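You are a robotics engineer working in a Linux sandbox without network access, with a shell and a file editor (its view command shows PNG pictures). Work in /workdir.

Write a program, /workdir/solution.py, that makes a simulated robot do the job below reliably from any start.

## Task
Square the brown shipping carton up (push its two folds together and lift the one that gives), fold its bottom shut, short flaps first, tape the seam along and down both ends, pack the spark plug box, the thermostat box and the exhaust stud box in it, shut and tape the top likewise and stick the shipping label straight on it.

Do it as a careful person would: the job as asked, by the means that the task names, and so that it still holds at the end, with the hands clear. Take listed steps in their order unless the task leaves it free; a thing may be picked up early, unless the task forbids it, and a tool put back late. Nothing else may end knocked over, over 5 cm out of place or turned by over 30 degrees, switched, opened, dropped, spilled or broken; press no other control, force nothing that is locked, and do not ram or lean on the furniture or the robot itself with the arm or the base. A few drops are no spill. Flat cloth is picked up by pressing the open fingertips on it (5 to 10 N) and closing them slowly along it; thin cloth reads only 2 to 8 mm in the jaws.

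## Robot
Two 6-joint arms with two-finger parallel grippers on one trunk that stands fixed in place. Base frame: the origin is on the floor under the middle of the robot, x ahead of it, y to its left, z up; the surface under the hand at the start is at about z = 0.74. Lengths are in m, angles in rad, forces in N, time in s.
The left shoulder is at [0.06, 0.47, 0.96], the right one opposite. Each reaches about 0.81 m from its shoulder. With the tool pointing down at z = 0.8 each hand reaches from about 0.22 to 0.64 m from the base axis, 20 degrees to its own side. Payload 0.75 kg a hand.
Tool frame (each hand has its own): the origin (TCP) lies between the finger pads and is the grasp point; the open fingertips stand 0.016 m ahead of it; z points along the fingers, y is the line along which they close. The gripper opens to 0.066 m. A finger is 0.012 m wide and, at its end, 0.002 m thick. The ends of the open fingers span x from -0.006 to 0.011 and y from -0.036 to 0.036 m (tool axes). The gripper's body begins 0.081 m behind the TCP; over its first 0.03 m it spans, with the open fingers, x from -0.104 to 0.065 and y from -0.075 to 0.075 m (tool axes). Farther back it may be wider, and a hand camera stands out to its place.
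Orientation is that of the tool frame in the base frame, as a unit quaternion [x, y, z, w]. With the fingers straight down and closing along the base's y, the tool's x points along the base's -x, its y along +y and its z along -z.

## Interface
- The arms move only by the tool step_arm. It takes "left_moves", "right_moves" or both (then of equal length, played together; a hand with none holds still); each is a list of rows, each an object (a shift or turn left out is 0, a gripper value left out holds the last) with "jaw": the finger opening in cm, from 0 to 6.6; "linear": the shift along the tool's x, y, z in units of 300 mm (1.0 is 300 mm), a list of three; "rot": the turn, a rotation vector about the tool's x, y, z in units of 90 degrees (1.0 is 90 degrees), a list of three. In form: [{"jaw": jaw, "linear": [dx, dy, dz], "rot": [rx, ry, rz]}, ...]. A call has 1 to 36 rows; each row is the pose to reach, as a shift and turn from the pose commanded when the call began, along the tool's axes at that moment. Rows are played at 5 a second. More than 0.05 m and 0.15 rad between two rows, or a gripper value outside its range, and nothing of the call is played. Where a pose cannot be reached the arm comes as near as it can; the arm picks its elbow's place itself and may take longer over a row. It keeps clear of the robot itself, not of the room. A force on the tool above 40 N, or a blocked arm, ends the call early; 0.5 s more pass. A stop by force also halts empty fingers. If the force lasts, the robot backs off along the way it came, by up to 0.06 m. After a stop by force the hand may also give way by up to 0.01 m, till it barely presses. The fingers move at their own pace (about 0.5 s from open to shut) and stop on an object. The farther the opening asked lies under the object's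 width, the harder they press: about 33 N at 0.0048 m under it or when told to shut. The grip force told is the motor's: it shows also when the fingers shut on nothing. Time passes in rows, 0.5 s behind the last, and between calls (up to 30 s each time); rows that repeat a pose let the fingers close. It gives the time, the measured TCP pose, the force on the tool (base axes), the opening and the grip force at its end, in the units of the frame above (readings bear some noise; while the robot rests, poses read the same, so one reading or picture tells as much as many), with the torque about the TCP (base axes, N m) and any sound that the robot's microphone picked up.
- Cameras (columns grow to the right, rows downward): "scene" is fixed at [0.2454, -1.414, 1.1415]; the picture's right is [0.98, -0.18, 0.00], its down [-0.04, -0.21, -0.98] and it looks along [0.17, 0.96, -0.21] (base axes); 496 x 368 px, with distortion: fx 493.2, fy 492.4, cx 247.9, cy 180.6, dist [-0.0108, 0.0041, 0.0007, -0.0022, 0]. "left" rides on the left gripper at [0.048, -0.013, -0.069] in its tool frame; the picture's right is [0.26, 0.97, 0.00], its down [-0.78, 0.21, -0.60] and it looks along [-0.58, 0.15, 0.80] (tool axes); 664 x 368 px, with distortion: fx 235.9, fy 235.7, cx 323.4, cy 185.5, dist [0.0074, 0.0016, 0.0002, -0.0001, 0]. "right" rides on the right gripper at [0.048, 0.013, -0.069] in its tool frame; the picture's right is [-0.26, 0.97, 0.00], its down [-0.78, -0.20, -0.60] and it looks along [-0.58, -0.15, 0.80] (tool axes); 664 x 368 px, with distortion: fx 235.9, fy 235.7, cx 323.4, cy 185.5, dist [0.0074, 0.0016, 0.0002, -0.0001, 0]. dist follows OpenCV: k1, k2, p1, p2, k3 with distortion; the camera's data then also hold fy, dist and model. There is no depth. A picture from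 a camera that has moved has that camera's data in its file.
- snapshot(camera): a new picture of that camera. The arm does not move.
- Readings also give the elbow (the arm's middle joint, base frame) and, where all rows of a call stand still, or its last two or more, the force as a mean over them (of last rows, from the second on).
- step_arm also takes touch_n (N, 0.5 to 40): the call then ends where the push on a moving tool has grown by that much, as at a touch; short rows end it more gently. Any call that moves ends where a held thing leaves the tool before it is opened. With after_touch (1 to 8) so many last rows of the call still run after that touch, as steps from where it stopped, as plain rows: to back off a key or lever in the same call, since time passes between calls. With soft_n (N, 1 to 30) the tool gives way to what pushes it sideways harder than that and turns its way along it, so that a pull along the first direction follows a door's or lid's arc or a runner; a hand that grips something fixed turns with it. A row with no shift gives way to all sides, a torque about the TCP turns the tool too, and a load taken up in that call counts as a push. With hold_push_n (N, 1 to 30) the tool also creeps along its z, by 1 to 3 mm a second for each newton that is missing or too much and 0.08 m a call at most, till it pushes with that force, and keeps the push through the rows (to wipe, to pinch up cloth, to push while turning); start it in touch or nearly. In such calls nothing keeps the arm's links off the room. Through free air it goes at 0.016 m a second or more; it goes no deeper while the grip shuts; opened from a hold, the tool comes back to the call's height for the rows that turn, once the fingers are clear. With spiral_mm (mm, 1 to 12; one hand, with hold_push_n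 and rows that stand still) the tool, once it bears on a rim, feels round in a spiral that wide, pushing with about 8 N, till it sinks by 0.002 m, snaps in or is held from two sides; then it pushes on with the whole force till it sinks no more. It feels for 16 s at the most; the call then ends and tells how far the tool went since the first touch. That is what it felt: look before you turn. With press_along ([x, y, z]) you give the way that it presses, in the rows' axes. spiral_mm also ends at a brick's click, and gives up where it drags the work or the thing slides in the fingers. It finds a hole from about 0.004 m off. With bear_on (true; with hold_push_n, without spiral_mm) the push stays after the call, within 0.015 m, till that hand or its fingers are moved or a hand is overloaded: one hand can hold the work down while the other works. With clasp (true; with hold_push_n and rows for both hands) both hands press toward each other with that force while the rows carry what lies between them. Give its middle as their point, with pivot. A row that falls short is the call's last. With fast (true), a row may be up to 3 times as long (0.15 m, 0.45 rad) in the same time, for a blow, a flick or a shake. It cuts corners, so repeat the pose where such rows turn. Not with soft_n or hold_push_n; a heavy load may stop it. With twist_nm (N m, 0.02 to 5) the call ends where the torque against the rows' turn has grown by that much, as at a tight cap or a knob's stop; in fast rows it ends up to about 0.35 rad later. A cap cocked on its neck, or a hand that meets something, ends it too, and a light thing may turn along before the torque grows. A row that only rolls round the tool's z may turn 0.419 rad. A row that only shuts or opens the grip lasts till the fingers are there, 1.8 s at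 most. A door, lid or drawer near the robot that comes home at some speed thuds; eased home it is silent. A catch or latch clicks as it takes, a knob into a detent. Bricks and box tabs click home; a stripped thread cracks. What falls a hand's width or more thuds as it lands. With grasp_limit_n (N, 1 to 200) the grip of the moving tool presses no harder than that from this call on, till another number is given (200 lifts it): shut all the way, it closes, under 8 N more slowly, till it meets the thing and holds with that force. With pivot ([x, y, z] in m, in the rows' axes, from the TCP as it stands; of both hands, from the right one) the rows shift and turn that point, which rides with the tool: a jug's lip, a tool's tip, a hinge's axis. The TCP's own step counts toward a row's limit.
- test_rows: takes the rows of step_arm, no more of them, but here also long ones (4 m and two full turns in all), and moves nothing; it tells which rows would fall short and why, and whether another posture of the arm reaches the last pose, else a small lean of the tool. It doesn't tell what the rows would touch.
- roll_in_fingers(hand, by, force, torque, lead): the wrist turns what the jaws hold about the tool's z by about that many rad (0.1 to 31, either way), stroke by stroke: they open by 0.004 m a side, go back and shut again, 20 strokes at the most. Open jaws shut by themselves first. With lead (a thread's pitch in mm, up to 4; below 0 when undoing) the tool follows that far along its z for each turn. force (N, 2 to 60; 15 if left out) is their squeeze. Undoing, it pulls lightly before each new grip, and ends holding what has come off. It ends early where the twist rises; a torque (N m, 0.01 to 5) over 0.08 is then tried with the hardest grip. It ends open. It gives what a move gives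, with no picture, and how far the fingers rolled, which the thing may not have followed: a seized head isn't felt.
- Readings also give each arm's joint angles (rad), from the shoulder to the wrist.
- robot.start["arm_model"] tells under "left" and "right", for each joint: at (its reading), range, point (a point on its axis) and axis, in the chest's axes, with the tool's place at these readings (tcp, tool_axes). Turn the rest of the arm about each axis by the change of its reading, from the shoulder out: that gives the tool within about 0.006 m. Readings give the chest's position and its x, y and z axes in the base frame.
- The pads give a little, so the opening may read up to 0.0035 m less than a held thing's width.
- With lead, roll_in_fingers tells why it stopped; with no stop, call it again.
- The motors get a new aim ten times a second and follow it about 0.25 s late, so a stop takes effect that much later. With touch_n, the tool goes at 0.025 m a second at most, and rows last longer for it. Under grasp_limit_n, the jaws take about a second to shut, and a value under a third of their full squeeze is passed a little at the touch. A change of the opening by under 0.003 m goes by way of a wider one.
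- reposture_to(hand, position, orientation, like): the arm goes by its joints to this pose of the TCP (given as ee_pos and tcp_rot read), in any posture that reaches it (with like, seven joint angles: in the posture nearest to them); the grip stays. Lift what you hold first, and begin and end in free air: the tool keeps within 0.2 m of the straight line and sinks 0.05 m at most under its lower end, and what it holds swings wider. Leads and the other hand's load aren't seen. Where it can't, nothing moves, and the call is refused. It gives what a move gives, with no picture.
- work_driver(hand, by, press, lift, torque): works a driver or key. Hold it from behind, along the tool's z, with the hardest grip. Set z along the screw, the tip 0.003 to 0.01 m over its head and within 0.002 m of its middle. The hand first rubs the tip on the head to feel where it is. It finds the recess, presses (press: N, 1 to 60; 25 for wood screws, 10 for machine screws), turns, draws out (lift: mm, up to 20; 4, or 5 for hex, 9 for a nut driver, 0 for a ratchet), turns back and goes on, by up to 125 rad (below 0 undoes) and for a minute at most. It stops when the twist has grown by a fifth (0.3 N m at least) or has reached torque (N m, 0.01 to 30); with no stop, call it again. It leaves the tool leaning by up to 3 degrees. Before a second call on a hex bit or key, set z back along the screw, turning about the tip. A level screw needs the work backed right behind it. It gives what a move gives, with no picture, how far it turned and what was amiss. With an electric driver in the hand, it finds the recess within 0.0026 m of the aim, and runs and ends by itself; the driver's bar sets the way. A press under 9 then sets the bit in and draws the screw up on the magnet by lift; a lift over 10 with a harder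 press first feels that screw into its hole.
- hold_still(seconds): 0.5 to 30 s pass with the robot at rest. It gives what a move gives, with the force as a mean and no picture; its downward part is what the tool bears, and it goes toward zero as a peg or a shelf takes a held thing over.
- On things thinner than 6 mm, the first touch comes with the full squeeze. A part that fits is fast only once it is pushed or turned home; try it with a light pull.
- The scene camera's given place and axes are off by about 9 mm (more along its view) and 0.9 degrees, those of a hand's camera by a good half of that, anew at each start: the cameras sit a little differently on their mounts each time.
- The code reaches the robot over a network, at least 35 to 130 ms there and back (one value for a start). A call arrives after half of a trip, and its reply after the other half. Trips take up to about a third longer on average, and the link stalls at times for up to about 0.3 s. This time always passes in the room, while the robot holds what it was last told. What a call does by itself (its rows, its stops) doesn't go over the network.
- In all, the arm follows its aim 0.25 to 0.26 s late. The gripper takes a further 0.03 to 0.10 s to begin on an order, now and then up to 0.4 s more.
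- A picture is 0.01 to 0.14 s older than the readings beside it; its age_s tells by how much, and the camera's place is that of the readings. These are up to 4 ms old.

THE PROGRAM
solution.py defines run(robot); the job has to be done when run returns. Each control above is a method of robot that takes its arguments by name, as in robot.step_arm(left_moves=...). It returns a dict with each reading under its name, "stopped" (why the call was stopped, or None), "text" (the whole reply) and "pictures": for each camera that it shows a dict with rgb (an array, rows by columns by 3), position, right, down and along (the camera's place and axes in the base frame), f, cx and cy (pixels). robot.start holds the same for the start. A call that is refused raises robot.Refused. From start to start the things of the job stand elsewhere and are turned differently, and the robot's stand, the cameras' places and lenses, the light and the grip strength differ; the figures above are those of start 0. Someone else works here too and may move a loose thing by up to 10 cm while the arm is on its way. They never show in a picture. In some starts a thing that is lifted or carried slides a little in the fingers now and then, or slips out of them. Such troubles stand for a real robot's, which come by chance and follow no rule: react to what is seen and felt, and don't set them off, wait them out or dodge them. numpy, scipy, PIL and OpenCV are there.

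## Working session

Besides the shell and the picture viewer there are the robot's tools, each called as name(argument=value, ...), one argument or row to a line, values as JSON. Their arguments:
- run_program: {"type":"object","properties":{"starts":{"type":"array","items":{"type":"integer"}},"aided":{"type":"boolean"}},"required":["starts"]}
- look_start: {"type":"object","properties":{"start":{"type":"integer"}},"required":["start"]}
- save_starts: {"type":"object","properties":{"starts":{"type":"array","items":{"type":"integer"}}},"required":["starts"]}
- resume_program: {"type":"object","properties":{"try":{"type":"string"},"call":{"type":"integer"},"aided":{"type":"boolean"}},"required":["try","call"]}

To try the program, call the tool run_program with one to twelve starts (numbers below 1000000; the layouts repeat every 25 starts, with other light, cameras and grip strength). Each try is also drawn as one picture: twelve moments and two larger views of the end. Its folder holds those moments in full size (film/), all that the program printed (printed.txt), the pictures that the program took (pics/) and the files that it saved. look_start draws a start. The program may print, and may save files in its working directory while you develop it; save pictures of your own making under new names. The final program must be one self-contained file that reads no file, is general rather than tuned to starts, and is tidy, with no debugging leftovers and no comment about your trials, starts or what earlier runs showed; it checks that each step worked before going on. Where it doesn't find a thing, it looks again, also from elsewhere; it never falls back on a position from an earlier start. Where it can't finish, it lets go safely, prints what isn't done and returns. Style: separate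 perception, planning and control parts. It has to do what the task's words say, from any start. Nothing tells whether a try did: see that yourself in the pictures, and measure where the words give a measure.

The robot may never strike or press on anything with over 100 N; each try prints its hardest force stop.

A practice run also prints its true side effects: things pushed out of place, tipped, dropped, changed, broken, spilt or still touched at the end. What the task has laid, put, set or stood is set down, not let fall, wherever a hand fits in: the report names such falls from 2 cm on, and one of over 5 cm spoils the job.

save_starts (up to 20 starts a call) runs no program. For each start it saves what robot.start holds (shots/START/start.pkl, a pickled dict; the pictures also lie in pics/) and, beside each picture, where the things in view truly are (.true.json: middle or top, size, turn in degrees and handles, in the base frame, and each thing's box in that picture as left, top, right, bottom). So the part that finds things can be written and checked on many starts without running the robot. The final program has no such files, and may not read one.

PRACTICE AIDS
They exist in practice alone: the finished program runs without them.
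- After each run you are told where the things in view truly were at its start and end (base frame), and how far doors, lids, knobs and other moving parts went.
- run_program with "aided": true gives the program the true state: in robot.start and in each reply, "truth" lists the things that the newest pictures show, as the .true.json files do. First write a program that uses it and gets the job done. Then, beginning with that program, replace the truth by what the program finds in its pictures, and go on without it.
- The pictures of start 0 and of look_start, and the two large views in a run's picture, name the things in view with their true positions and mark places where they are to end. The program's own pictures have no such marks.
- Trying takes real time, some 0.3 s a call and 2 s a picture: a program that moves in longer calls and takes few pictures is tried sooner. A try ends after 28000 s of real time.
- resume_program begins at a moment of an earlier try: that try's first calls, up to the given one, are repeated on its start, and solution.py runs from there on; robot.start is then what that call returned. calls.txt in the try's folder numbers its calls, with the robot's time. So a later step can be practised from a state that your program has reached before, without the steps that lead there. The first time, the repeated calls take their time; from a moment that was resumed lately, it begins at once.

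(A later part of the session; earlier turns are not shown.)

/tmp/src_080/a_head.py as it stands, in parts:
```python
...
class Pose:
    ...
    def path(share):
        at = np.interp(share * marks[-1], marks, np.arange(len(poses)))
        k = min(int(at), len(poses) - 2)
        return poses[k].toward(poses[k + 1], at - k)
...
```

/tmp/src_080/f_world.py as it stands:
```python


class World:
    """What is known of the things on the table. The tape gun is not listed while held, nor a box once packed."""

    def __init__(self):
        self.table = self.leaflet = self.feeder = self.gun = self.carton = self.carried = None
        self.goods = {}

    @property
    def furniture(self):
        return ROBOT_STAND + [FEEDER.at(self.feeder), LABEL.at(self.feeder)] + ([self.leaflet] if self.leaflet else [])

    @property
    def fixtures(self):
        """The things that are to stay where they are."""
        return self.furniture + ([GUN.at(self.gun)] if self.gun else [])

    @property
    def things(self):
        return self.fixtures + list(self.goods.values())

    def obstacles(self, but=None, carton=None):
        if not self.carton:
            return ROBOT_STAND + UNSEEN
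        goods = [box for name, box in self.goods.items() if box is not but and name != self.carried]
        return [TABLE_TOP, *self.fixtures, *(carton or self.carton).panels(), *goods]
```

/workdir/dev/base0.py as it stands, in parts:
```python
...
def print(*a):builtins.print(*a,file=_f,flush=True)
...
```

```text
truly, at the start (base frame, m): brown shipping carton middle [0.466, -0.161, 0.742], turned -89.0 degrees; spark plug box middle [0.366, 0.081, 0.76], turned 50.0 degrees; brown shipping carton inside top [0.422, -0.162, 0.818], turned -89.0 degrees; thermostat box middle [0.488, 0.182, 0.76], turned 134.0 degrees; exhaust stud box middle [0.498, 0.051, 0.755], turned 110.0 degrees; shipping label middle [0.63, 0.079, 0.815], turned -87.0 degrees; brown shipping carton front bottom flap middle [0.377, -0.163, 0.742], turned to 0.0 degrees (shut 90.0, open 0.0); brown shipping carton left bottom flap middle [0.38, -0.128, 0.748], turned to 0.0 degrees (shut 90.0, open 0.0); brown shipping carton back bottom flap middle [0.381, -0.313, 0.751], turned to 0.0 degrees (shut 90.0, open 0.0); brown shipping carton left wall middle [0.465, -0.126, 0.748], turned to 2.0 degrees (shut 90.0, open 0.0); brown shipping carton back wall middle [0.469, -0.311, 0.751], turned to 178.0 degrees (shut 90.0, open 0.0); brown shipping carton left top flap middle [0.55, -0.124, 0.748], turned to 0.0 degrees (shut 90.0, open 0.0); brown shipping carton front top flap middle [0.555, -0.159, 0.742], turned to 0.0 degrees (shut 90.0, open 0.0); brown shipping carton back top flap middle [0.558, -0.309, 0.751], turned to 0.0 degrees (shut 90.0, open 0.0); label feeder middle [0.663, 0.081, 0.777], turned -87.0 degrees; red tape gun middle [0.504, -0.536, 0.769], turned 10.0 degrees
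truly, at the end (base frame, m): brown shipping carton middle [0.472, -0.144, 0.792], turned -61.0 degrees; shipping label middle [0.43, -0.154, 0.845], turned -151.0 degrees; brown shipping carton right top flap middle [0.442, -0.248, 0.839], turned to 89.9 degrees (shut 90.0, open 0.0); brown shipping carton back top flap middle [0.374, -0.205, 0.843], turned to 89.9 degrees (shut 90.0, open 0.0); brown shipping carton right wall middle [0.461, -0.281, 0.792], turned to 87.9 degrees (shut 90.0, open 0.0); brown shipping carton back wall middle [0.341, -0.224, 0.792], turned to 92.1 degrees (shut 90.0, open 0.0); brown shipping carton front top flap middle [0.439, -0.162, 0.843], turned to 90.2 degrees (shut 90.0, open 0.0); red tape gun middle [0.514, -0.538, 0.769], turned 13.0 degrees; brown shipping carton left top flap middle [0.371, -0.119, 0.839], turned to 90.3 degrees (shut 90.0, open 0.0); brown shipping carton left wall middle [0.351, -0.086, 0.792], turned to 87.9 degrees (shut 90.0, open 0.0)
truly, parts that move: brown shipping carton front bottom flap turns from 90 (shut) to 0 (open) degrees: 0 at the start, -1.5 to 90.4 on the way, 90 at the end; brown shipping carton left bottom flap turns from 90 (shut) to 0 (open) degrees: 0 at the start, 0 to 151.5 on the way, 89.7 at the end; brown shipping carton back bottom flap turns from 90 (shut) to 0 (open) degrees: 0 at the start, -14.5 to 90.4 on the way, 90 at the end; brown shipping carton left wall turns from 90 (shut) to 0 (open) degrees: 2 at the start, 2 to 135 on the way, 87.9 at the end; brown shipping carton back wall turns from 90 (shut) to 0 (open) degrees: 178 at the start, 45 to 178 on the way, 92.1 at the end; brown shipping carton left top flap turns from 90 (shut) to 0 (open) degrees: 0 at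 the start, 0 to 150.7 on the way, 90.3 at the end; brown shipping carton front top flap turns from 90 (shut) to 0 (open) degrees: 0 at the start, -99.1 to 90.3 on the way, 90.2 at the end; brown shipping carton back top flap turns from 90 (shut) to 0 (open) degrees: 0 at the start, -103.1 to 90.3 on the way, 89.9 at the end
Trouble: the left hand has lost its hold.
Trouble: the exhaust stud box has been moved.

start 126: the program ran to its end; ended at 1646 s after 791 calls; force stops 0; side effects: none; picture: runs/080_start126/film.png
truly, at the start (base frame, m): brown shipping carton middle [0.467, -0.113, 0.742], turned -109.0 degrees; spark plug box middle [0.414, 0.088, 0.76], turned 157.0 degrees; brown shipping carton inside top [0.425, -0.098, 0.818], turned -109.0 degrees; thermostat box middle [0.311, 0.183, 0.76], turned 69.0 degrees; exhaust stud box middle [0.436, 0.202, 0.755], turned 131.0 degrees; shipping label middle [0.533, 0.13, 0.815], turned -90.0 degrees; brown shipping carton back bottom flap middle [0.334, -0.225, 0.751], turned to 0.0 degrees (shut 90.0, open 0.0); brown shipping carton front bottom flap middle [0.383, -0.084, 0.742], turned to 0.0 degrees (shut 90.0, open 0.0); brown shipping carton left bottom flap middle [0.398, -0.052, 0.748], turned to 0.0 degrees (shut 90.0, open 0.0); brown shipping carton right bottom flap middle [0.326, -0.26, 0.744], turned to -0.0 degrees (shut 90.0, open 0.0); brown shipping carton back wall middle [0.418, -0.254, 0.751], turned to 178.0 degrees (shut 90.0, open 0.0); brown shipping carton left wall middle [0.478, -0.079, 0.748], turned to 2.0 degrees (shut 90.0, open 0.0); label feeder middle [0.566, 0.13, 0.777], turned -90.0 degrees; brown shipping carton back top flap middle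 [0.502, -0.283, 0.751], turned to 0.0 degrees (shut 90.0, open 0.0); brown shipping carton front top flap middle [0.551, -0.142, 0.742], turned to 0.0 degrees (shut 90.0, open 0.0); brown shipping carton left top flap middle [0.558, -0.107, 0.748], turned to 0.0 degrees (shut 90.0, open 0.0)
truly, at the end (base frame, m): brown shipping carton middle [0.426, -0.133, 0.792], turned -59.0 degrees; shipping label middle [0.325, -0.196, 0.845], turned -149.0 degrees; brown shipping carton right top flap middle [0.398, -0.238, 0.839], turned to 89.9 degrees (shut 90.0, open 0.0); brown shipping carton back top flap middle [0.329, -0.196, 0.843], turned to 90.0 degrees (shut 90.0, open 0.0); brown shipping carton right wall middle [0.418, -0.271, 0.792], turned to 88.0 degrees (shut 90.0, open 0.0); red tape gun middle [0.414, -0.541, 0.769], turned 11.0 degrees; brown shipping carton back wall middle [0.296, -0.216, 0.792], turned to 92.0 degrees (shut 90.0, open 0.0); brown shipping carton front top flap middle [0.393, -0.153, 0.843], turned to 90.2 degrees (shut 90.0, open 0.0); brown shipping carton left top flap middle [0.325, -0.11, 0.839], turned to 90.3 degrees (shut 90.0, open 0.0); brown shipping carton front bottom flap middle [0.393, -0.153, 0.742], turned to 90.0 degrees (shut 90.0, open 0.0); brown shipping carton left wall middle [0.304, -0.078, 0.792], turned to 88.0 degrees (shut 90.0, open 0.0)
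truly, parts that move: brown shipping carton back bottom flap turns from 90 (shut) to 0 (open) degrees: 0 at the start, -13.3 to 90.4 on the way, 90 at the end; brown shipping carton front bottom flap turns from 90 (shut) to 0 (open) degrees: 0 at the start, -1.5 to 90.3 on the way, 90 at the end; brown shipping carton left bottom flap turns from 90 (shut) to 0 (open) degrees: 0 at the start, 0 to 151.6 on the way, 89.7 at the end; brown shipping carton right bottom flap turns from 90 (shut) to 0 (open) degrees: -0 at the start, -0 to 151.4 on the way, 89.7 at the end; brown shipping carton back wall turns from 90 (shut) to 0 (open) degrees: 178 at the start, 46.8 to 178 on the way, 92 at the end; brown shipping carton left wall turns from 90 (shut) to 0 (open) degrees: 2 at the start, 2 to 133.2 on the way, 88 at the end; brown shipping carton back top flap turns from 90 (shut) to 0 (open) degrees: 0 at the start, -103.6 to 90.3 on the way, 90 at the end; brown shipping carton front top flap turns from 90 (shut) to 0 (open) degrees: 0 at the start, -99.9 to 90.4 on the way, 90.2 at the end
Trouble: the tape does not cover the seam and both ends.

start 129: the program ran to its end; ended at 1032 s after 544 calls; force stops 0; side effects: none; picture: runs/080_start129/film.png
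truly, at the start (base frame, m): brown shipping carton middle [0.476, -0.172, 0.742], turned -87.0 degrees; spark plug box middle [0.452, 0.231, 0.76], turned -10.0 degrees; brown shipping carton inside top [0.432, -0.175, 0.818], turned -87.0 degrees; thermostat box middle [0.55, -0.018, 0.76], turned -78.0 degrees; exhaust stud box middle [0.444, 0.059, 0.755], turned -145.0 degrees; shipping label middle [0.533, 0.13, 0.815], turned -90.0 degrees; brown shipping carton back wall middle [0.485, -0.322, 0.751], turned to 178.0 degrees (shut 90.0, open 0.0); brown shipping carton back bottom flap middle [0.397, -0.327, 0.751], turned to 0.0 degrees (shut 90.0, open 0.0); brown shipping carton right wall middle [0.487, -0.357, 0.744], turned to 2.0 degrees (shut 90.0, open 0.0); brown shipping carton right bottom flap middle [0.403, -0.362, 0.744], turned to -0.0 degrees (shut 90.0, open 0.0); brown shipping carton back top flap middle [0.574, -0.317, 0.751], turned to 0.0 degrees (shut 90.0, open 0.0); brown shipping carton front bottom flap middle [0.388, -0.177, 0.742], turned to 0.0 degrees (shut 90.0, open 0.0); brown shipping carton right top flap middle [0.572, -0.352, 0.744], turned to -0.0 degrees (shut 90.0, open 0.0); brown shipping carton left wall middle [0.474, -0.137, 0.748], turned to 2.0 degrees (shut 90.0, open 0.0); brown shipping carton left bottom flap middle [0.39, -0.142, 0.748], turned to 0.0 degrees (shut 90.0, open 0.0); brown shipping carton front top flap middle [0.565, -0.167, 0.742], turned to 0.0 degrees (shut 90.0, open 0.0)
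truly, at the end (base frame, m): brown shipping carton middle [0.425, -0.135, 0.792], turned -60.0 degrees; shipping label middle [0.387, -0.144, 0.845], turned -150.0 degrees; brown shipping carton right top flap middle [0.396, -0.24, 0.839], turned to 90.0 degrees (shut 90.0, open 0.0); brown shipping carton back top flap middle [0.327, -0.197, 0.843], turned to 89.8 degrees (shut 90.0, open 0.0); brown shipping carton right wall middle [0.416, -0.272, 0.792], turned to 88.0 degrees (shut 90.0, open 0.0); red tape gun middle [0.413, -0.537, 0.769], turned 11.0 degrees; brown shipping carton back wall middle [0.294, -0.217, 0.792], turned to 92.0 degrees (shut 90.0, open 0.0); brown shipping carton front top flap middle [0.392, -0.154, 0.843], turned to 90.3 degrees (shut 90.0, open 0.0); brown shipping carton left top flap middle [0.323, -0.112, 0.839], turned to 90.4 degrees (shut 90.0, open 0.0); brown shipping carton back bottom flap middle [0.327, -0.197, 0.742], turned to 90.0 degrees (shut 90.0, open 0.0); brown shipping carton left wall middle [0.303, -0.079, 0.792], turned to 88.0 degrees (shut 90.0, open 0.0)
truly, parts that move: brown shipping carton back wall turns from 90 (shut) to 0 (open) degrees: 178 at the start, 45 to 178 on the way, 92 at the end; brown shipping carton back bottom flap turns from 90 (shut) to 0 (open) degrees: 0 at the start, -15.1 to 90.4 on the way, 90 at the end; brown shipping carton right wall turns from 90 (shut) to 0 (open) degrees: 2 at the start, 2 to 135 on the way, 88 at the end; brown shipping carton right bottom flap turns from 90 (shut) to 0 (open) degrees: -0 at the start, -0 to 150.3 on the way, 89.7 at the end; brown shipping carton back top flap turns from 90 (shut) to 0 (open) degrees: 0 at the start, -101.1 to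 90.3 on the way, 89.8 at the end; brown shipping carton front bottom flap turns from 90 (shut) to 0 (open) degrees: 0 at the start, -1.9 to 90.3 on the way, 90 at the end; brown shipping carton right top flap turns from 90 (shut) to 0 (open) degrees: -0 at the start, -0.1 to 143.7 on the way, 90 at the end; brown shipping carton left wall turns from 90 (shut) to 0 (open) degrees: 2 at the start, 2 to 135 on the way, 88 at the end

start 131: the program ran to its end; ended at 1086 s after 545 calls; force stops 1, the hardest at 43 N; side effects: none; picture: runs/080_start131/film.png
truly, at the start (base frame, m): brown shipping carton middle [0.439, -0.249, 0.742], turned -129.0 degrees; spark plug box middle [0.405, -0.044, 0.76], turned -76.0 degrees; brown shipping carton inside top [0.404, -0.221, 0.818], turned -129.0 degrees; thermostat box middle [0.449, 0.09, 0.76], turned -90.0 degrees; exhaust stud box middle [0.379, 0.2, 0.755], turned 91.0 degrees; shipping label middle [0.546, -0.047, 0.815], turned -70.0 degrees; brown shipping carton back top flap middle [0.414, -0.421, 0.751], turned to 0.0 degrees (shut 90.0, open 0.0); brown shipping carton front top flap middle [0.508, -0.305, 0.742], turned to 0.0 degrees (shut 90.0, open 0.0); brown shipping carton left top flap middle [0.527, -0.275, 0.748], turned to 0.0 degrees (shut 90.0, open 0.0); brown shipping carton back wall middle [0.345, -0.366, 0.751], turned to 178.0 degrees (shut 90.0, open 0.0); brown shipping carton left wall middle [0.461, -0.222, 0.748], turned to 2.0 degrees (shut 90.0, open 0.0); label feeder middle [0.577, -0.036, 0.777], turned -70.0 degrees; brown shipping carton back bottom flap middle [0.275, -0.31, 0.751], turned to 0.0 degrees (shut 90.0, open 0.0); brown shipping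 carton left bottom flap middle [0.395, -0.168, 0.748], turned to 0.0 degrees (shut 90.0, open 0.0); brown shipping carton front bottom flap middle [0.369, -0.193, 0.742], turned to 0.0 degrees (shut 90.0, open 0.0); leaflet middle [0.757, -0.43, 0.873], turned -94.0 degrees
truly, at the end (base frame, m): brown shipping carton middle [0.439, 0.078, 0.792], turned -89.0 degrees; shipping label middle [0.326, 0.048, 0.846], turned 1.0 degrees; brown shipping carton left top flap middle [0.361, 0.149, 0.839], turned to 89.9 degrees (shut 90.0, open 0.0); brown shipping carton left wall middle [0.36, 0.187, 0.792], turned to 88.9 degrees (shut 90.0, open 0.0); red tape gun middle [0.416, -0.636, 0.769], turned 11.0 degrees; brown shipping carton back top flap middle [0.324, 0.073, 0.843], turned to 89.9 degrees (shut 90.0, open 0.0); brown shipping carton front top flap middle [0.401, 0.077, 0.843], turned to 90.2 degrees (shut 90.0, open 0.0); brown shipping carton back wall middle [0.286, 0.072, 0.792], turned to 91.1 degrees (shut 90.0, open 0.0)
truly, parts that move: brown shipping carton back top flap turns from 90 (shut) to 0 (open) degrees: 0 at the start, -105 to 90.3 on the way, 89.9 at the end; brown shipping carton front top flap turns from 90 (shut) to 0 (open) degrees: 0 at the start, -100.6 to 90.4 on the way, 90.2 at the end; brown shipping carton left top flap turns from 90 (shut) to 0 (open) degrees: 0 at the start, -0.1 to 151.5 on the way, 89.9 at the end; brown shipping carton back wall turns from 90 (shut) to 0 (open) degrees: 178 at the start, 45 to 178 on the way, 91.1 at the end; brown shipping carton left wall turns from 90 (shut) to 0 (open) degrees: 2 at the start, 2 to 135 on the way, 88.9 at the end; brown shipping carton back bottom flap turns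 from 90 (shut) to 0 (open) degrees: 0 at the start, -12.3 to 90.4 on the way, 90 at the end; brown shipping carton left bottom flap turns from 90 (shut) to 0 (open) degrees: 0 at the start, 0 to 151.1 on the way, 89.7 at the end; brown shipping carton front bottom flap turns from 90 (shut) to 0 (open) degrees: 0 at the start, -1.5 to 90.4 on the way, 90 at the end

start 134: the program ran to its end; ended at 1228 s after 617 calls; force stops 0; side effects: exhaust stud box was let fall 2 cm into its place; picture: runs/080_start134/film.png
truly, at the start (base frame, m): brown shipping carton middle [0.449, -0.11, 0.742], turned -104.0 degrees; spark plug box middle [0.405, 0.102, 0.76], turned 18.0 degrees; brown shipping carton inside top [0.405, -0.099, 0.818], turned -104.0 degrees; thermostat box middle [0.402, 0.28, 0.76], turned 118.0 degrees; exhaust stud box middle [0.497, 0.11, 0.755], turned 32.0 degrees; shipping label middle [0.667, 0.119, 0.815], turned -90.0 degrees; brown shipping carton front bottom flap middle [0.363, -0.088, 0.742], turned to 0.0 degrees (shut 90.0, open 0.0); brown shipping carton left bottom flap middle [0.375, -0.055, 0.748], turned to 0.0 degrees (shut 90.0, open 0.0); brown shipping carton back bottom flap middle [0.326, -0.234, 0.751], turned to 0.0 degrees (shut 90.0, open 0.0); brown shipping carton left wall middle [0.457, -0.076, 0.748], turned to 2.0 degrees (shut 90.0, open 0.0); brown shipping carton back wall middle [0.412, -0.256, 0.751], turned to 178.0 degrees (shut 90.0, open 0.0); brown shipping carton left top flap middle [0.54, -0.097, 0.748], turned to 0.0 degrees (shut 90.0, open 0.0); brown shipping carton front top flap middle [0.535, -0.132, 0.742], turned to 0.0 degrees (shut 90.0, open 0.0);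 brown shipping carton back top flap middle [0.498, -0.278, 0.751], turned to 0.0 degrees (shut 90.0, open 0.0)
truly, at the end (base frame, m): brown shipping carton middle [0.449, -0.157, 0.792], turned -62.0 degrees; shipping label middle [0.41, -0.163, 0.846], turned -153.0 degrees; brown shipping carton right top flap middle [0.416, -0.261, 0.839], turned to 89.9 degrees (shut 90.0, open 0.0); brown shipping carton back top flap middle [0.349, -0.216, 0.843], turned to 89.7 degrees (shut 90.0, open 0.0); brown shipping carton right wall middle [0.434, -0.294, 0.792], turned to 88.0 degrees (shut 90.0, open 0.0); brown shipping carton back wall middle [0.315, -0.234, 0.792], turned to 92.0 degrees (shut 90.0, open 0.0); red tape gun middle [0.464, -0.486, 0.769], turned 9.0 degrees; brown shipping carton front top flap middle [0.415, -0.175, 0.843], turned to 90.2 degrees (shut 90.0, open 0.0); brown shipping carton left top flap middle [0.348, -0.13, 0.839], turned to 90.2 degrees (shut 90.0, open 0.0); brown shipping carton left wall middle [0.329, -0.097, 0.792], turned to 88.0 degrees (shut 90.0, open 0.0)
truly, parts that move: brown shipping carton front bottom flap turns from 90 (shut) to 0 (open) degrees: 0 at the start, -2.7 to 90.3 on the way, 90 at the end; brown shipping carton left bottom flap turns from 90 (shut) to 0 (open) degrees: 0 at the start, 0 to 150.4 on the way, 89.7 at the end; brown shipping carton back bottom flap turns from 90 (shut) to 0 (open) degrees: 0 at the start, -14.6 to 90.4 on the way, 90 at the end; brown shipping carton left wall turns from 90 (shut) to 0 (open) degrees: 2 at the start, 2 to 131.3 on the way, 88 at the end; brown shipping carton back wall turns from 90 (shut) to 0 (open) degrees: 178 at the start, 48.7 to 178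 on the way, 92 at the end; brown shipping carton left top flap turns from 90 (shut) to 0 (open) degrees: 0 at the start, 0 to 150.6 on the way, 90.2 at the end; brown shipping carton front top flap turns from 90 (shut) to 0 (open) degrees: 0 at the start, -104.1 to 90.3 on the way, 90.2 at the end; brown shipping carton back top flap turns from 90 (shut) to 0 (open) degrees: 0 at the start, -101.2 to 90.4 on the way, 89.7 at the end

start 139: the program ran to its end; ended at 1015 s after 506 calls; force stops 0; side effects: none; picture: runs/080_start139/film.png
truly, at the start (base frame, m): spark plug box middle [0.412, 0.134, 0.76], turned -172.0 degrees; brown shipping carton inside top [0.338, -0.117, 0.818], turned -72.0 degrees; thermostat box middle [0.337, 0.244, 0.76], turned -13.0 degrees; exhaust stud box middle [0.561, 0.061, 0.755], turned 36.0 degrees; shipping label middle [0.55, 0.197, 0.815], turned -88.0 degrees; brown shipping carton back wall middle [0.427, -0.245, 0.751], turned to 178.0 degrees (shut 90.0, open 0.0); brown shipping carton left wall middle [0.369, -0.069, 0.748], turned to 2.0 degrees (shut 90.0, open 0.0); brown shipping carton back bottom flap middle [0.343, -0.273, 0.751], turned to 0.0 degrees (shut 90.0, open 0.0); brown shipping carton front bottom flap middle [0.296, -0.131, 0.742], turned to 0.0 degrees (shut 90.0, open 0.0); brown shipping carton left bottom flap middle [0.288, -0.096, 0.748], turned to 0.0 degrees (shut 90.0, open 0.0); brown shipping carton right wall middle [0.439, -0.278, 0.744], turned to 2.0 degrees (shut 90.0, open 0.0); brown shipping carton back top flap middle [0.512, -0.216, 0.751], turned to 0.0 degrees (shut 90.0, open 0.0); brown shipping carton front top flap middle [0.464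, -0.074, 0.742], turned to 0.0 degrees (shut 90.0, open 0.0); brown shipping carton left top flap middle [0.449, -0.042, 0.748], turned to 0.0 degrees (shut 90.0, open 0.0); label feeder middle [0.583, 0.198, 0.777], turned -88.0 degrees; brown shipping carton right bottom flap middle [0.358, -0.305, 0.744], turned to -0.0 degrees (shut 90.0, open 0.0)
truly, at the end (base frame, m): brown shipping carton middle [0.43, -0.134, 0.792], turned -57.0 degrees; shipping label middle [0.389, -0.144, 0.846], turned -148.0 degrees; brown shipping carton right top flap middle [0.406, -0.241, 0.839], turned to 90.0 degrees (shut 90.0, open 0.0); brown shipping carton back top flap middle [0.335, -0.201, 0.843], turned to 89.9 degrees (shut 90.0, open 0.0); red tape gun middle [0.42, -0.491, 0.769], turned 5.0 degrees; brown shipping carton right wall middle [0.427, -0.272, 0.792], turned to 88.0 degrees (shut 90.0, open 0.0); brown shipping carton back wall middle [0.303, -0.222, 0.792], turned to 92.0 degrees (shut 90.0, open 0.0); brown shipping carton front top flap middle [0.398, -0.155, 0.843], turned to 90.3 degrees (shut 90.0, open 0.0); brown shipping carton back bottom flap middle [0.335, -0.201, 0.742], turned to 90.0 degrees (shut 90.0, open 0.0); brown shipping carton front bottom flap middle [0.398, -0.155, 0.742], turned to 90.0 degrees (shut 90.0, open 0.0)
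truly, parts that move: brown shipping carton back wall turns from 90 (shut) to 0 (open) degrees: 178 at the start, 48.1 to 178 on the way, 92 at the end; brown shipping carton left wall turns from 90 (shut) to 0 (open) degrees: 2 at the start, 2 to 131.9 on the way, 88 at the end; brown shipping carton back bottom flap turns from 90 (shut) to 0 (open) degrees: 0 at the start, -12.5 to 90.4 on the way, 90 at the end; brown shipping carton front bottom flap turns from 90 (shut) to 0 (open) degrees: 0 at the start, -1.5 to 90.3 on the way, 90 at the end; brown shipping carton left bottom flap turns from 90 (shut) to 0 (open) degrees: 0 at the start, 0 to 150.4 on the way, 89.7 at the end; brown shipping carton right wall turns from 90 (shut) to 0 (open) degrees: 2 at the start, 2 to 132 on the way, 88 at the end; brown shipping carton back top flap turns from 90 (shut) to 0 (open) degrees: 0 at the start, -104.1 to 90.4 on the way, 89.9 at the end; brown shipping carton front top flap turns from 90 (shut) to 0 (open) degrees: 0 at the start, -101.7 to 90.4 on the way, 90.3 at the end
```

```bash
cd /workdir; grep -n "    # ---- taping" src/p_job.py; awk '/# ---- taping/,/# ---- packing|# ---- the label|# ---- label/' src/p_job.py | head -260
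```

```text
352:    # ---- taping
    # ---- taping

    def tape_seam(self):
        """A strip that leaves a gap or runs only part of the way down an end gets another laid over it."""
        if not (self.lookout.in_doubt and self.lookout.taped(FULL_TAIL)):
            self.lay_strip()
            if not self.lookout.taped(FULL_TAIL):
                self.lay_strip(higher=5)
                if not self.lookout.taped(LEAST_TAIL):
                    raise Failure("the tape does not cover the seam and both ends")

    def lay_strip(self, higher=0):
        """Lay one strip; the roller may meet the far wall some mm higher than usual."""
        plan = Taping(self.arms, self.bring_to(self.taping_station, 0.015))
        gun = self.lookout.gun()
        self.take_gun(gun, plan.postures[self.right][1])
        if gun_offset(gun, self.gun_home) > 0.04:  # somebody has given it a new place
            self.gun_home = gun
        self.pilot.go({self.right: plan.ways[self.right]}, BRISK, within=0.002)
        plan = Taping(self.arms, self.world.carton, self.lookout.gun_in_hand(plan))
        self.hold_flaps(plan)
        self.anchor_tape(plan)
        self.lay_tape(plan)
        self.cut_tape(plan, self.lay_tail(plan, higher))
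        self.return_gun()

    def take_gun(self, gun, bend=None):
        pilot, arm, way = self.pilot, self.right, Taping.taking(gun)
        self.gun_is_out = True
        pilot.go({arm: way}, jaws={arm: 0.044}, bend=bend)
        if not gun_lies_at(pilot.look(arm), gun):
            raise Failure("the tape gun has been moved")
        pilot.travel({arm: way[1]}, SLOW, within=0.001)
        pilot.seize(arm, "tape gun's handle", 0.022, 0.004, 0.044)
        arm.load, self.world.gun = GUN.at(Taping.GRIP.inverse()), None
        pilot.move({arm: way[1] + 0.06 * EZ}, SLOW)

    def return_gun(self):
        world, arm = self.world, self.right
        for _ in range(4):
            if arm.held_width:
                self.set_gun_down()
            gun = self.lookout.gun()
            if gun_offset(gun, self.gun_home) < 0.032:
                self.gun_is_out = False
                return
            obstacles = world.furniture + world.carton.panels()
            if gun.R[2, 2] > 0 and room(arm, Taping.taking(gun), obstacles, 0.044) > 0.007:
                self.take_gun(gun)
            else:
                self.right_gun(plan_righting(arm, obstacles, gun, self.gun_home))
        raise Failure("the tape gun is not back in its place")

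    def right_gun(self, plan):
        pilot, arm = self.pilot, self.right
        way, laying = plan.ways[arm], plan.laying.ways[arm]
        pilot.begin(plan.ways, jaws=plan.jaws, bend=plan.postures[arm][1])
        pilot.travel({arm: way[1]}, SLOW, within=0.002)
        pilot.seize(arm, "tape gun's handle", 0.026, 0.008, plan.jaws[arm])
        try:
            pilot.move({arm: way[2:]}, SLOW)
            arm.load, self.world.gun = plan.load, None
            pilot.go({arm: laying}, SLOW, within=0.002, bend=arm.bend)
            pilot.move({arm: laying[1:]}, SLOW)
            self.world.gun = self.gun_home
        finally:
            pilot.grip(arm, plan.jaws[arm])
        pilot.retreat([arm], 0.05, 0.0)

    def set_gun_down(self):
        pilot, arm, pose = self.pilot, self.right, self.gun_home @ Taping.GRIP
        pilot.begin({arm: [pose + 0.07 * EZ, pose]}, BRISK, bend=arm.bend)
        pilot.move({arm: pose + 0.04 * EZ}, SLOW)
        with suppress(Blocked):
            pilot.move({arm: pose + 0.001 * EZ}, CREEP / 2, touch_n=15)
        probe("state", "gun down", (arm.pose.p - pose.p).round(3))
        pilot.grip(arm, 0.044)
        self.world.gun = self.gun_home
        pilot.move({arm: arm.aim @ Pose(-0.05 * EZ)}, SLOW)

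    def hold_flaps(self, plan):
        pilot, arm = self.pilot, self.left
        pilot.go({arm: plan.ways[arm]}, within=0.002)
        self.lookout.confirm_carton(arm)
        pilot.move({arm: plan.hold_flaps(0)}, SLOW)
        pilot.grip(arm, 0.04)
        pilot.move({arm: plan.hold_flaps(plan.FIRMLY)}, CREEP)
        probe("state", "holding")
        self.world.carton = self.world.carton.folded(np.pi / 2, np.pi / 2)

    def anchor_tape(self, plan):
        """Roll the tape's end onto the carton; once it sticks, the tape is heard to rip off its roll."""
        pilot, arm = self.pilot, self.right
        for more, rips in ((0, 2), (3, 2), (5, 1), (6, 1)):
            pilot.travel({arm: plan.roller(*plan.READY)}, SLOW, within=0.002)
            plan.swing += self.lookout.roller(plan)
            pilot.travel({arm: [plan.roller(*plan.OFF_THE_WALL), plan.roller(*plan.START)]}, SLOW, within=0.002)
            self.roll(plan, [plan.PRESSED], twist := -self.wall_twist - more)
            pilot.heard = ""
            self.roll(plan, [plan.UP], twist)
            if pilot.heard.count("rip") >= rips:
                self.roll(plan, [plan.PAST_THE_EDGE], twist)
                return
        raise Failure("the tape's end does not stick")

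    def lay_tape(self, plan):
        """Roll the tape along the seam, steering by sight for as long as the left hand is ahead of the roller.
        Where the roller meets the top tells how far it is from the hand."""
        self.roll(plan, plan.ONTO_THE_TOP[:1], twist := plan.pried)
        plan.swing += self.lookout.roller(plan)
        height = self.roll(plan, plan.ONTO_THE_TOP[1:], twist)
        plan.grip -= np.clip(height - plan.ON_THE_TOP, -8, 14) / 1000 * EX
        for station in plan.TO_THE_MIDDLE:
            plan.swing += 0.7 * self.lookout.roller(plan)
            self.roll(plan, [station], twist)
        plan.swing += 0.7 * self.lookout.roller(plan)
        self.steady_carton(plan)
        self.roll(plan, plan.TO_THE_EDGE, twist)

    def lay_tail(self, plan, higher):
        """Roll down the far end; if the tape is not heard to unroll, again more firmly and a little aside.
        Gives the hand's twist."""
        pilot, twist = self.pilot, 2 + self.wall_twist / 2
        x, end, lean = plan.TAIL
        self.roll(plan, plan.ROUND_THE_EDGE, plan.pried)
        for firmer, aside in ((0, 0), (7, -8), (11, 16)):
            plan.swing += aside
            z, height = self.meet_far_wall(plan, twist, firmer, higher)
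            if height > plan.LOW_ON_THE_WALL:
                pilot.heard = ""
            for _ in range(3):
                z -= np.clip(height - end, 8, 20)
                height = self.roll(plan, [(x + firmer, z, lean)], twist)
                if height < end + 4:
                    break
            if "rip" in pilot.heard:
                break
        return twist

    def meet_far_wall(self, plan, twist, firmer, higher):
        """Set the roller on the far wall, sinking all the while lest it ride up over the edge; a weak grip lets it
        drop by itself. Gives the height that it was sent to and the one that it has."""
        off, z, off_lean = plan.OFF_THE_FAR_WALL - (twist - plan.pried) * plan.SHIFT_BY_TWIST + (0, higher, 0)
        x, wanted, lean = plan.ON_THE_FAR_WALL
        drop, least = between(self.right.grip_force, (23, 26), (9, 0), (3, 5))
        for wider in (0, 14):
            height = self.roll(plan, [(off - wider, z, off_lean - wider / 2)], twist)
            z += np.clip(wanted + drop + (-5 if wider else higher) - height, -25, 15 if firmer else -least)
            self.pilot.heard = ""
            height = self.roll(plan, [(x + firmer, z, lean)], twist)
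            if height < plan.ON_THE_EDGE:
                break
        return z, height

    @property
    def wall_twist(self):
        """The twist that presses the roller on a wall. The fingers resist more as they are pried apart,
        so a weak grip has to be pried farther."""
        return np.interp(self.right.grip_force, (20, 26, 33), (20, 12, 8))

    def steady_carton(self, plan):
        """Take the left hand out of the gun's way and press it on the carton's edge."""
        pilot, arm = self.pilot, self.left
        pilot.move({arm: plan.hold_flaps(0.02) @ Pose(-0.03 * EZ)})
        pilot.go(plan.steadying.ways, jaws=plan.steadying.jaws, within=0.002)
        pilot.queue({arm: plan.steady(0)}, SLOW)
        with suppress(Blocked):
            pilot.move({arm: plan.steady(plan.FIRMLY)}, CREEP)
        probe("state", "steady")

    def cut_tape(self, plan, twist):
        """Lean the gun back onto its blade until the tape is heard to snap, and take both hands off the carton."""
        pilot = self.pilot
        for stations in (plan.CUT, plan.CUT_HARDER) * 2:
            self.roll(plan, stations, twist)
            if pilot.heard.rfind("snap") > pilot.heard.rfind("rip"):
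                break
        self.roll(plan, plan.AWAY[:1])
        pilot.move({self.right: plan.roller(*plan.AWAY[1])})
        pilot.move({self.left: plan.steady(0.03)})

    def roll(self, plan, stations, twist=0):
        """Take the roller through stations, steering it back onto the seam; gives its height at the end, in mm.
        It carries on after a stop, since the tape ties the gun to the carton until it is cut."""
        arm, across = self.right, plan.top.R[:, 1]
        for station in stations:
            aside = 0.8 * np.clip(arm.lag @ across, -0.012, 0.012)
            with suppress(Blocked):
                self.pilot.move({arm: plan.within_reach(arm, *station, twist) + aside * across}, CREEP)
            if not arm.held_width:
                raise Failure("the tape gun has slipped out of the fingers")
            plan.feel(arm.opening - arm.held_width, twist)
            probe("roller", plan, (*station, twist))
        return 1000 * plan.top.local((arm.pose @ plan.hold(plan.pried).inverse()).p)[2]

    # ---- the label
```

```bash
cd /workdir && cat dev/pm.py; sed -n 1,5p runs/080_start126/calls.txt | cut -c1-200; sed -n 200,215p runs/080_start126/calls.txt | cut -c1-200; ls runs/080_start126/pics/*.png | sed 's/.*\///; s/.png//; s/_left/l/; s/_right/r/; s/_scene/s/' | tr '\n' ' '; cat runs/080_start126/pics/$(ls runs/080_start126/pics | grep json | tail -1)
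```

```text
import sys,cv2,glob,numpy as np
# usage: pm.py cols scale run:start:n,n,n ...
cols=int(sys.argv[1]);sc=float(sys.argv[2]);ims=[]
for a in sys.argv[3:]:
    r,s,ns=a.split(':')
    for n in ns.split(','):
        f=glob.glob('/workdir/runs/%s_start%s/pics/%03d_*t.png'%(r,s,int(n)))[0];im=cv2.imread(f)[:,110:560]
        im=cv2.resize((255*(im/255.)**.75).astype(np.uint8),None,fx=sc,fy=sc,interpolation=cv2.INTER_AREA if sc<1 else cv2.INTER_CUBIC)
        cv2.putText(im,'%s:%s'%(s,f.split('/')[-1][:5]),(3,14),0,.5,(0,255,255),1);ims.append(im)
ims+=[0*ims[0]]*(-len(ims)%cols)
cv2.imwrite('/tmp/v.png',np.vstack([np.hstack(ims[i:i+cols]) for i in range(0,len(ims),cols)]))
1 3.0 s step_arm
2 3.0 s snapshot
3 3.1 s snapshot
4 5.5 s step_arm
5 5.5 s snapshot
200 378.4 s step_arm
201 380.4 s step_arm
202 380.4 s snapshot
203 382.1 s step_arm
204 382.9 s step_arm
205 383.6 s step_arm
206 383.7 s snapshot
207 386.1 s step_arm
208 387.3 s step_arm
209 390.0 s step_arm
210 391.4 s step_arm
211 391.4 s snapshot
212 393.9 s step_arm
213 394.6 s step_arm
214 395.5 s step_arm
215 396.3 s step_arm
000l 000r 000s 002l 003r 006l 007r 010l 012l 014l 017l 019l 021l 024r 026r 029r 032r 034r 037r 040l 041r 044l 048l 067l 069l 084l 086l 106l 107r 109r 122l 123r 126l 154l 155r 158l 168l 169r 171l 187l 188r 190l 200l 201r 206l 218l 219r 221r 225r 236l 240l 246l 256l 259l 261l 263l 293r 295l 296r 299l 300r 302r 306r 318l 320l 326l 336l 339l 341l 343l 374r 376l 377r 379l 380r 382l 393l 394r 397l 404l 405r 407l 409l 416l 429l 431l 435l 440l 454l 456l 459l 464l 475l 477l 490l 491r 493l 505l 506r 510l 519l 520r 522r 524r 537l 542l 548l 555l 558l 560l 562l 587r 589l 590r 592l 593r 596r 598r 610l 613l 619l 626l 629l 631l 633l 661r 663l 664r 666l 667r 671l 672r 674l 675r 677r 679r 692l 695l 700l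 708l 711l 713l 715l 741r 743l 744r 746l 747r 749r 751r 763l 766l 772l 780l 783l 785l 787l 812r 814l 815r 817l 818r 820l 833r 834r 851r {"position": [0.2482, -0.2453, 1.0705], "right": [-0.5219, 0.8529, 0.0125], "down": [0.6379, 0.3806, 0.6694], "along": [0.5662, 0.3573, -0.7427], "f": 235.9, "cx": 323.4, "cy": 185.5, "fy": 235.7, "dist": [0.0074, 0.0016, 0.0002, -0.0001, 0], "model": "radial", "age_s": 0.122}
```

```bash
cd /workdir && python3 dev/pm.py 4 0.8 080:126:299,300,379,380,592,593,666,667,674,675,746,747,817,818,833,834; grep -n "def taped" -A32 src/n_look.py; grep -n "FULL_TAIL\|LEAST_TAIL" src/*.py | head -4; grep -n "def tape_" -A36 src/e_things.py src/d_calib.py src/c_view.py src/f_world.py | sed 's/^src\/[a-z_]*.py.//' | head -70
```

```text
168:    def taped(self, depth):
169-        """Whether tape runs along the whole upper seam and this far down both ends."""
170-        carton = self.carton(self.world.carton)
171-        if carton.flaps[0].min() < SHUT_FLAP:
172-            return False
173-        obstacles, yaw = self.world.obstacles(), carton.pose.yaw
174-        ends = carton.top([(-0.1, 0, -0.03), (0.1, 0, -0.03)])
175-        views = self.look_from({arm: plan_view(arm, end, 0.22, obstacles, azimuth, 60 * DEG)
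176-                                for arm, end, azimuth in zip(self.arms, ends, (yaw, yaw + np.pi - 0.4))})
177-        note("TAPE", np.round(measure_tape(views, carton), 3))
178-        return min(measure_tape(views, carton)) > depth
179-
180-    def label_on_feeder(self):
181-        """The pose of the label on the feeder, or None. If it is not where it was, the feeder is looked for anew."""
182-        world = self.world
183-        for distance, dip in ((0.24, 75), (0.3, 85), (0.22, 62)):
184-            views = self.watch(world.feeder(LABEL.pose.p), [self.left], distance, dip=dip * DEG)
185-            label = find_label(*views, world.feeder @ LABEL.pose, 0.014)
186-            probe("label", label)
187-            if label:
188-                world.feeder = label @ LABEL.pose.inverse()
189-                return label
190-            world.feeder = self.search("label feeder", partial(find_feeder, table=world.table), views)
191-        return None
192-
193-    def label_in_hand(self, plan):
194-        """The holder's pose in the frame of the label that it holds, as the presser sees it; or None."""
195-        expected = plan.holder.pose @ plan.hold.inverse() @ plan.DROOP
196-        label = find_label(self.pilot.look(plan.presser), expected, 0.04)
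197-        probe("label", label)
198-        return label and label.inverse() @ expected @ plan.hold
199-
200-    def label_on_carton(self, plan):
src/p_job.py:9:FULL_TAIL, LEAST_TAIL = 0.051, 0.033
src/p_job.py:356:        if not (self.lookout.in_doubt and self.lookout.taped(FULL_TAIL)):
src/p_job.py:358:            if not self.lookout.taped(FULL_TAIL):
src/p_job.py:360:                if not self.lookout.taped(LEAST_TAIL):
323:def tape_shows(views, carton, points):
324-    """For points on the shut carton: 1 where tape is seen, -1 where bare card is, 0 where neither."""
325-    body, votes = Block(carton.pose, (LENGTH, WIDTH, 2 * LONG_CREASE)), 0
326-    for view in views:
327-        shown = sample(1.0 * view.mask("tape") - view.mask("card"), view.project(points))
328-        votes = votes + shown * ~body.hides(view.pose.p, points)
329-    return np.sign(np.round(votes))
330-
331-
332:def tape_parting(views, carton, side):
333-    """The depth on an end at which a thin bare line parts the tape from that of the other seam, if there is one."""
334-    depths, across = np.meshgrid(np.arange(0.012, 0.058, 0.001), np.linspace(-0.016, 0.016, 17))
335-    points = carton.top(np.stack([0 * across + side * (LENGTH / 2 + BOARD), across, -depths], -1))
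336-    view = max(views, key=lambda view: side * carton.top.local(view.pose.p)[0])
337-    warmth = sample(view.log[..., 0] - view.log[..., 2], view.project(points)).mean(0, keepdims=True)
338-    dip = cv2.morphologyEx(warmth, cv2.MORPH_BLACKHAT, square(11))[0, :-7]
339-    return depths[0, dip.argmax()] if dip.max() > 0.1 else np.inf
340-
341-
342-def measure_tape(views, carton):
343-    """How far down each end the tape runs unbroken from the seam's middle; below 0 if it stops short of the edge."""
344-    half, tails = LENGTH / 2 + BOARD, []
345-    depths = np.arange(-half - 0.01, 0.073, 0.003)
346-    for side in (1, -1):
347-        lines = [[(side * (half + min(0, depth)), y, -max(0, depth)) for depth in depths] for y in (-0.008, 0.008)]
348-        shown = np.min([tape_shows(views, carton, carton.top(line)) for line in lines], 0)
349-        unbroken = np.cumsum(np.convolve(shown < 0, np.ones(4), "same") >= 3) == 0
350-        tails.append(min(depths[unbroken & (shown > 0)].max(initial=-half), tape_parting(views, carton, side)))
351-    return tails
352-
353-
354-def slid(pose, change):
355-    """A pose shifted and turned in its own plane."""
356-    return pose @ Pose((*change[:2], 0), rot_z(change[2]))
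357-
358-
359-def label_patch(view, expected, margin):
360-    """The rough pose of the label by its white patch, in the plane of the expected pose and within a margin of it."""
361-    ground = view.mask("card") | view.mask("tape") | (view.dark_patches[0] > 0) & ~view.robot_mask
362-    near = view.covered(Block(expected, LABEL.size + (2 * margin, 2 * margin, 0)).edges)
363-    place = view.covered(Block(expected, LABEL.size).edges)
364-    mask = pieces_at(opened(closed(view.white_mask & (view.light > 0.8), 5), 5) & near, place, 0.2 * place.sum() + 50)
365-    if mask is None:
366-        return None
367-    silhouette = Silhouette(view, convex(mask), ground)
368-    change, off = fit_model(lambda e: silhouette.misfit([Block(slid(expected, e), LABEL.size).edges]),
```

View /tmp/v.png

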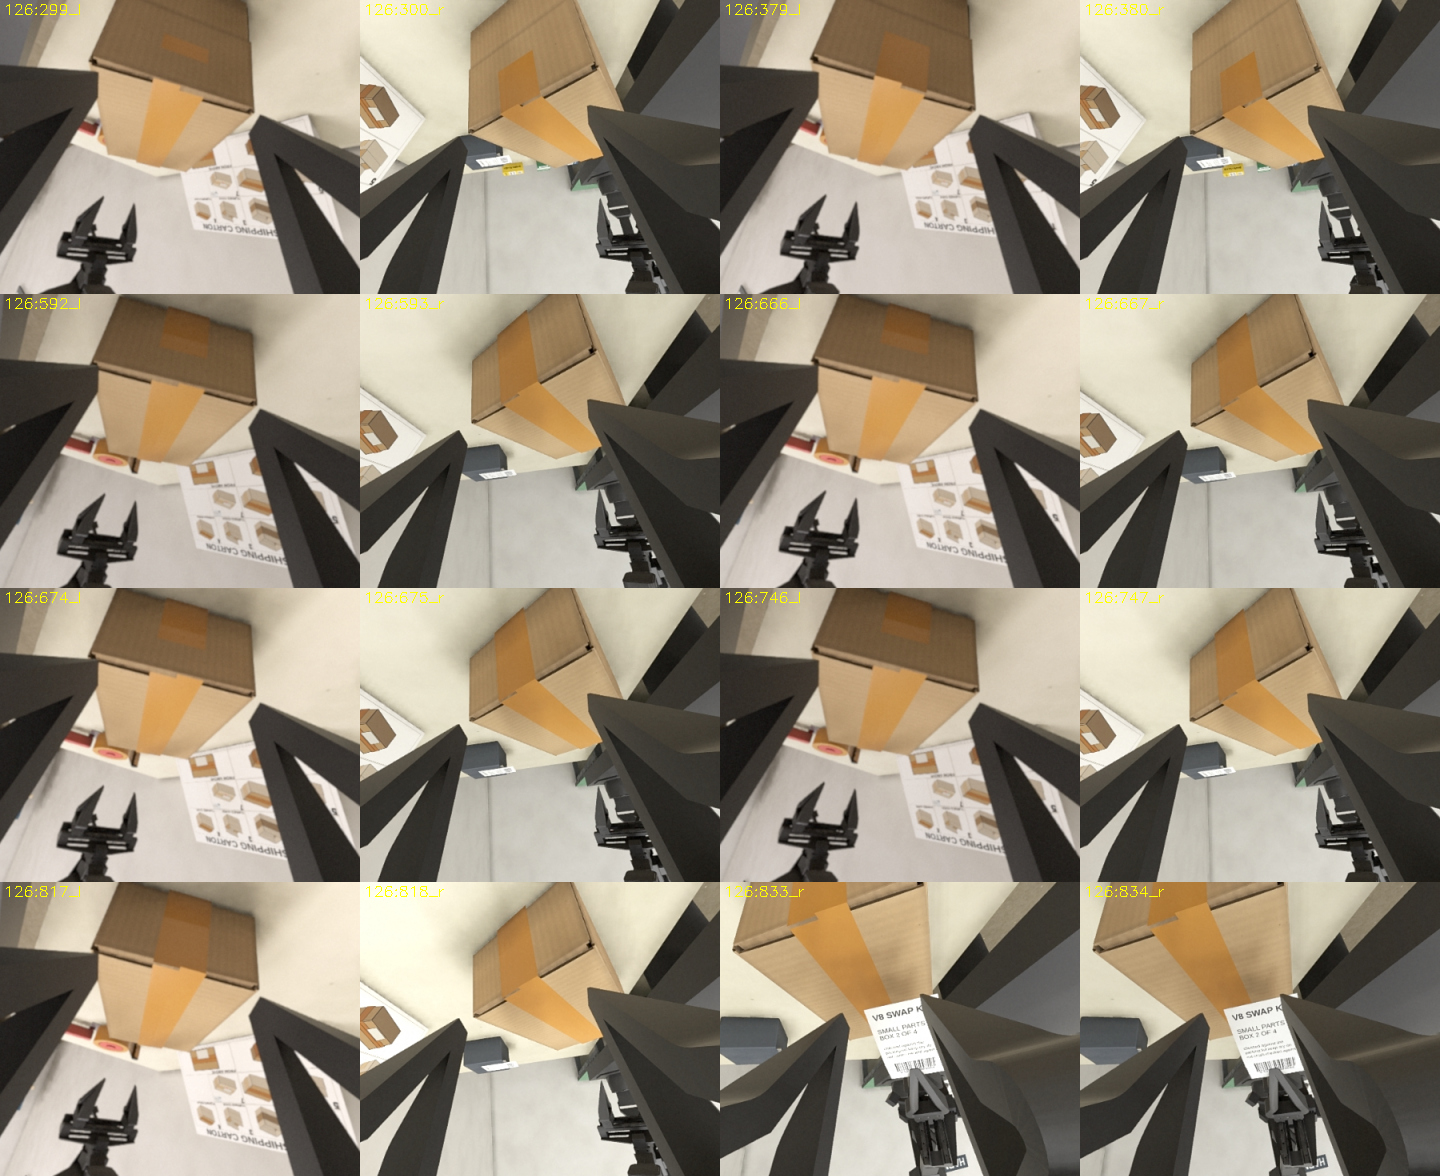

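```bash
cd /workdir && cat > dev/tp.py <<'E'
import sys,glob,json,os,numpy as np
run=sys.argv[1]
for d in sorted(glob.glob('/workdir/runs/%s_start*'%run)):
    s=d.split('start')[-1];fs=sorted(glob.glob(d+'/pics/*t.json'),key=lambda f:int(os.path.basename(f).split('_')[0]))
    n=[int(os.path.basename(f).split('_')[0]) for f in fs];c=''.join(os.path.basename(f).split('_')[1][0] for f in fs)
    out=[];import re
    for m in re.finditer('l{6,}r+',c):
        i=m.end()
        if n[m.start()+m.group().index('r')]-n[m.start()+m.group().index('r')-1]<15: continue
        k=[j for j in range(i,min(i+8,len(c)-1)) if c[j:j+2]=='lr' and n[j+1]==n[j]+1]
        j=k[1] if len(k)>1 else k[0]
        out+= [n[j],n[j+1]]
    print('%s:%s:%s'%(run,s,','.join(map(str,out))))
E
python3 dev/tp.py 080 | tee /tmp/tp.txt; python3 dev/pm.py 4 0.72 $(head -6 /tmp/tp.txt); cp /tmp/v.png /tmp/v1.png;  python3 dev/pm.py 4 0.72 $(tail -6 /tmp/tp.txt | grep -v :126:); cp /tmp/v.png /tmp/v2.png
```

```text
080:115:328,329,544,545
080:116:312,313,548,549
080:117:299,300,525,526
080:119:328,329,540,541
080:120:340,341,553,554
080:122:340,341,559,560
080:124:303,304,546,547
080:126:299,300,379,380,592,593,666,667,746,747,817,818
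080:129:351,352,564,565
080:131:323,324,543,544
080:134:309,310,545,546,635,636
080:139:301,302,520,521
```

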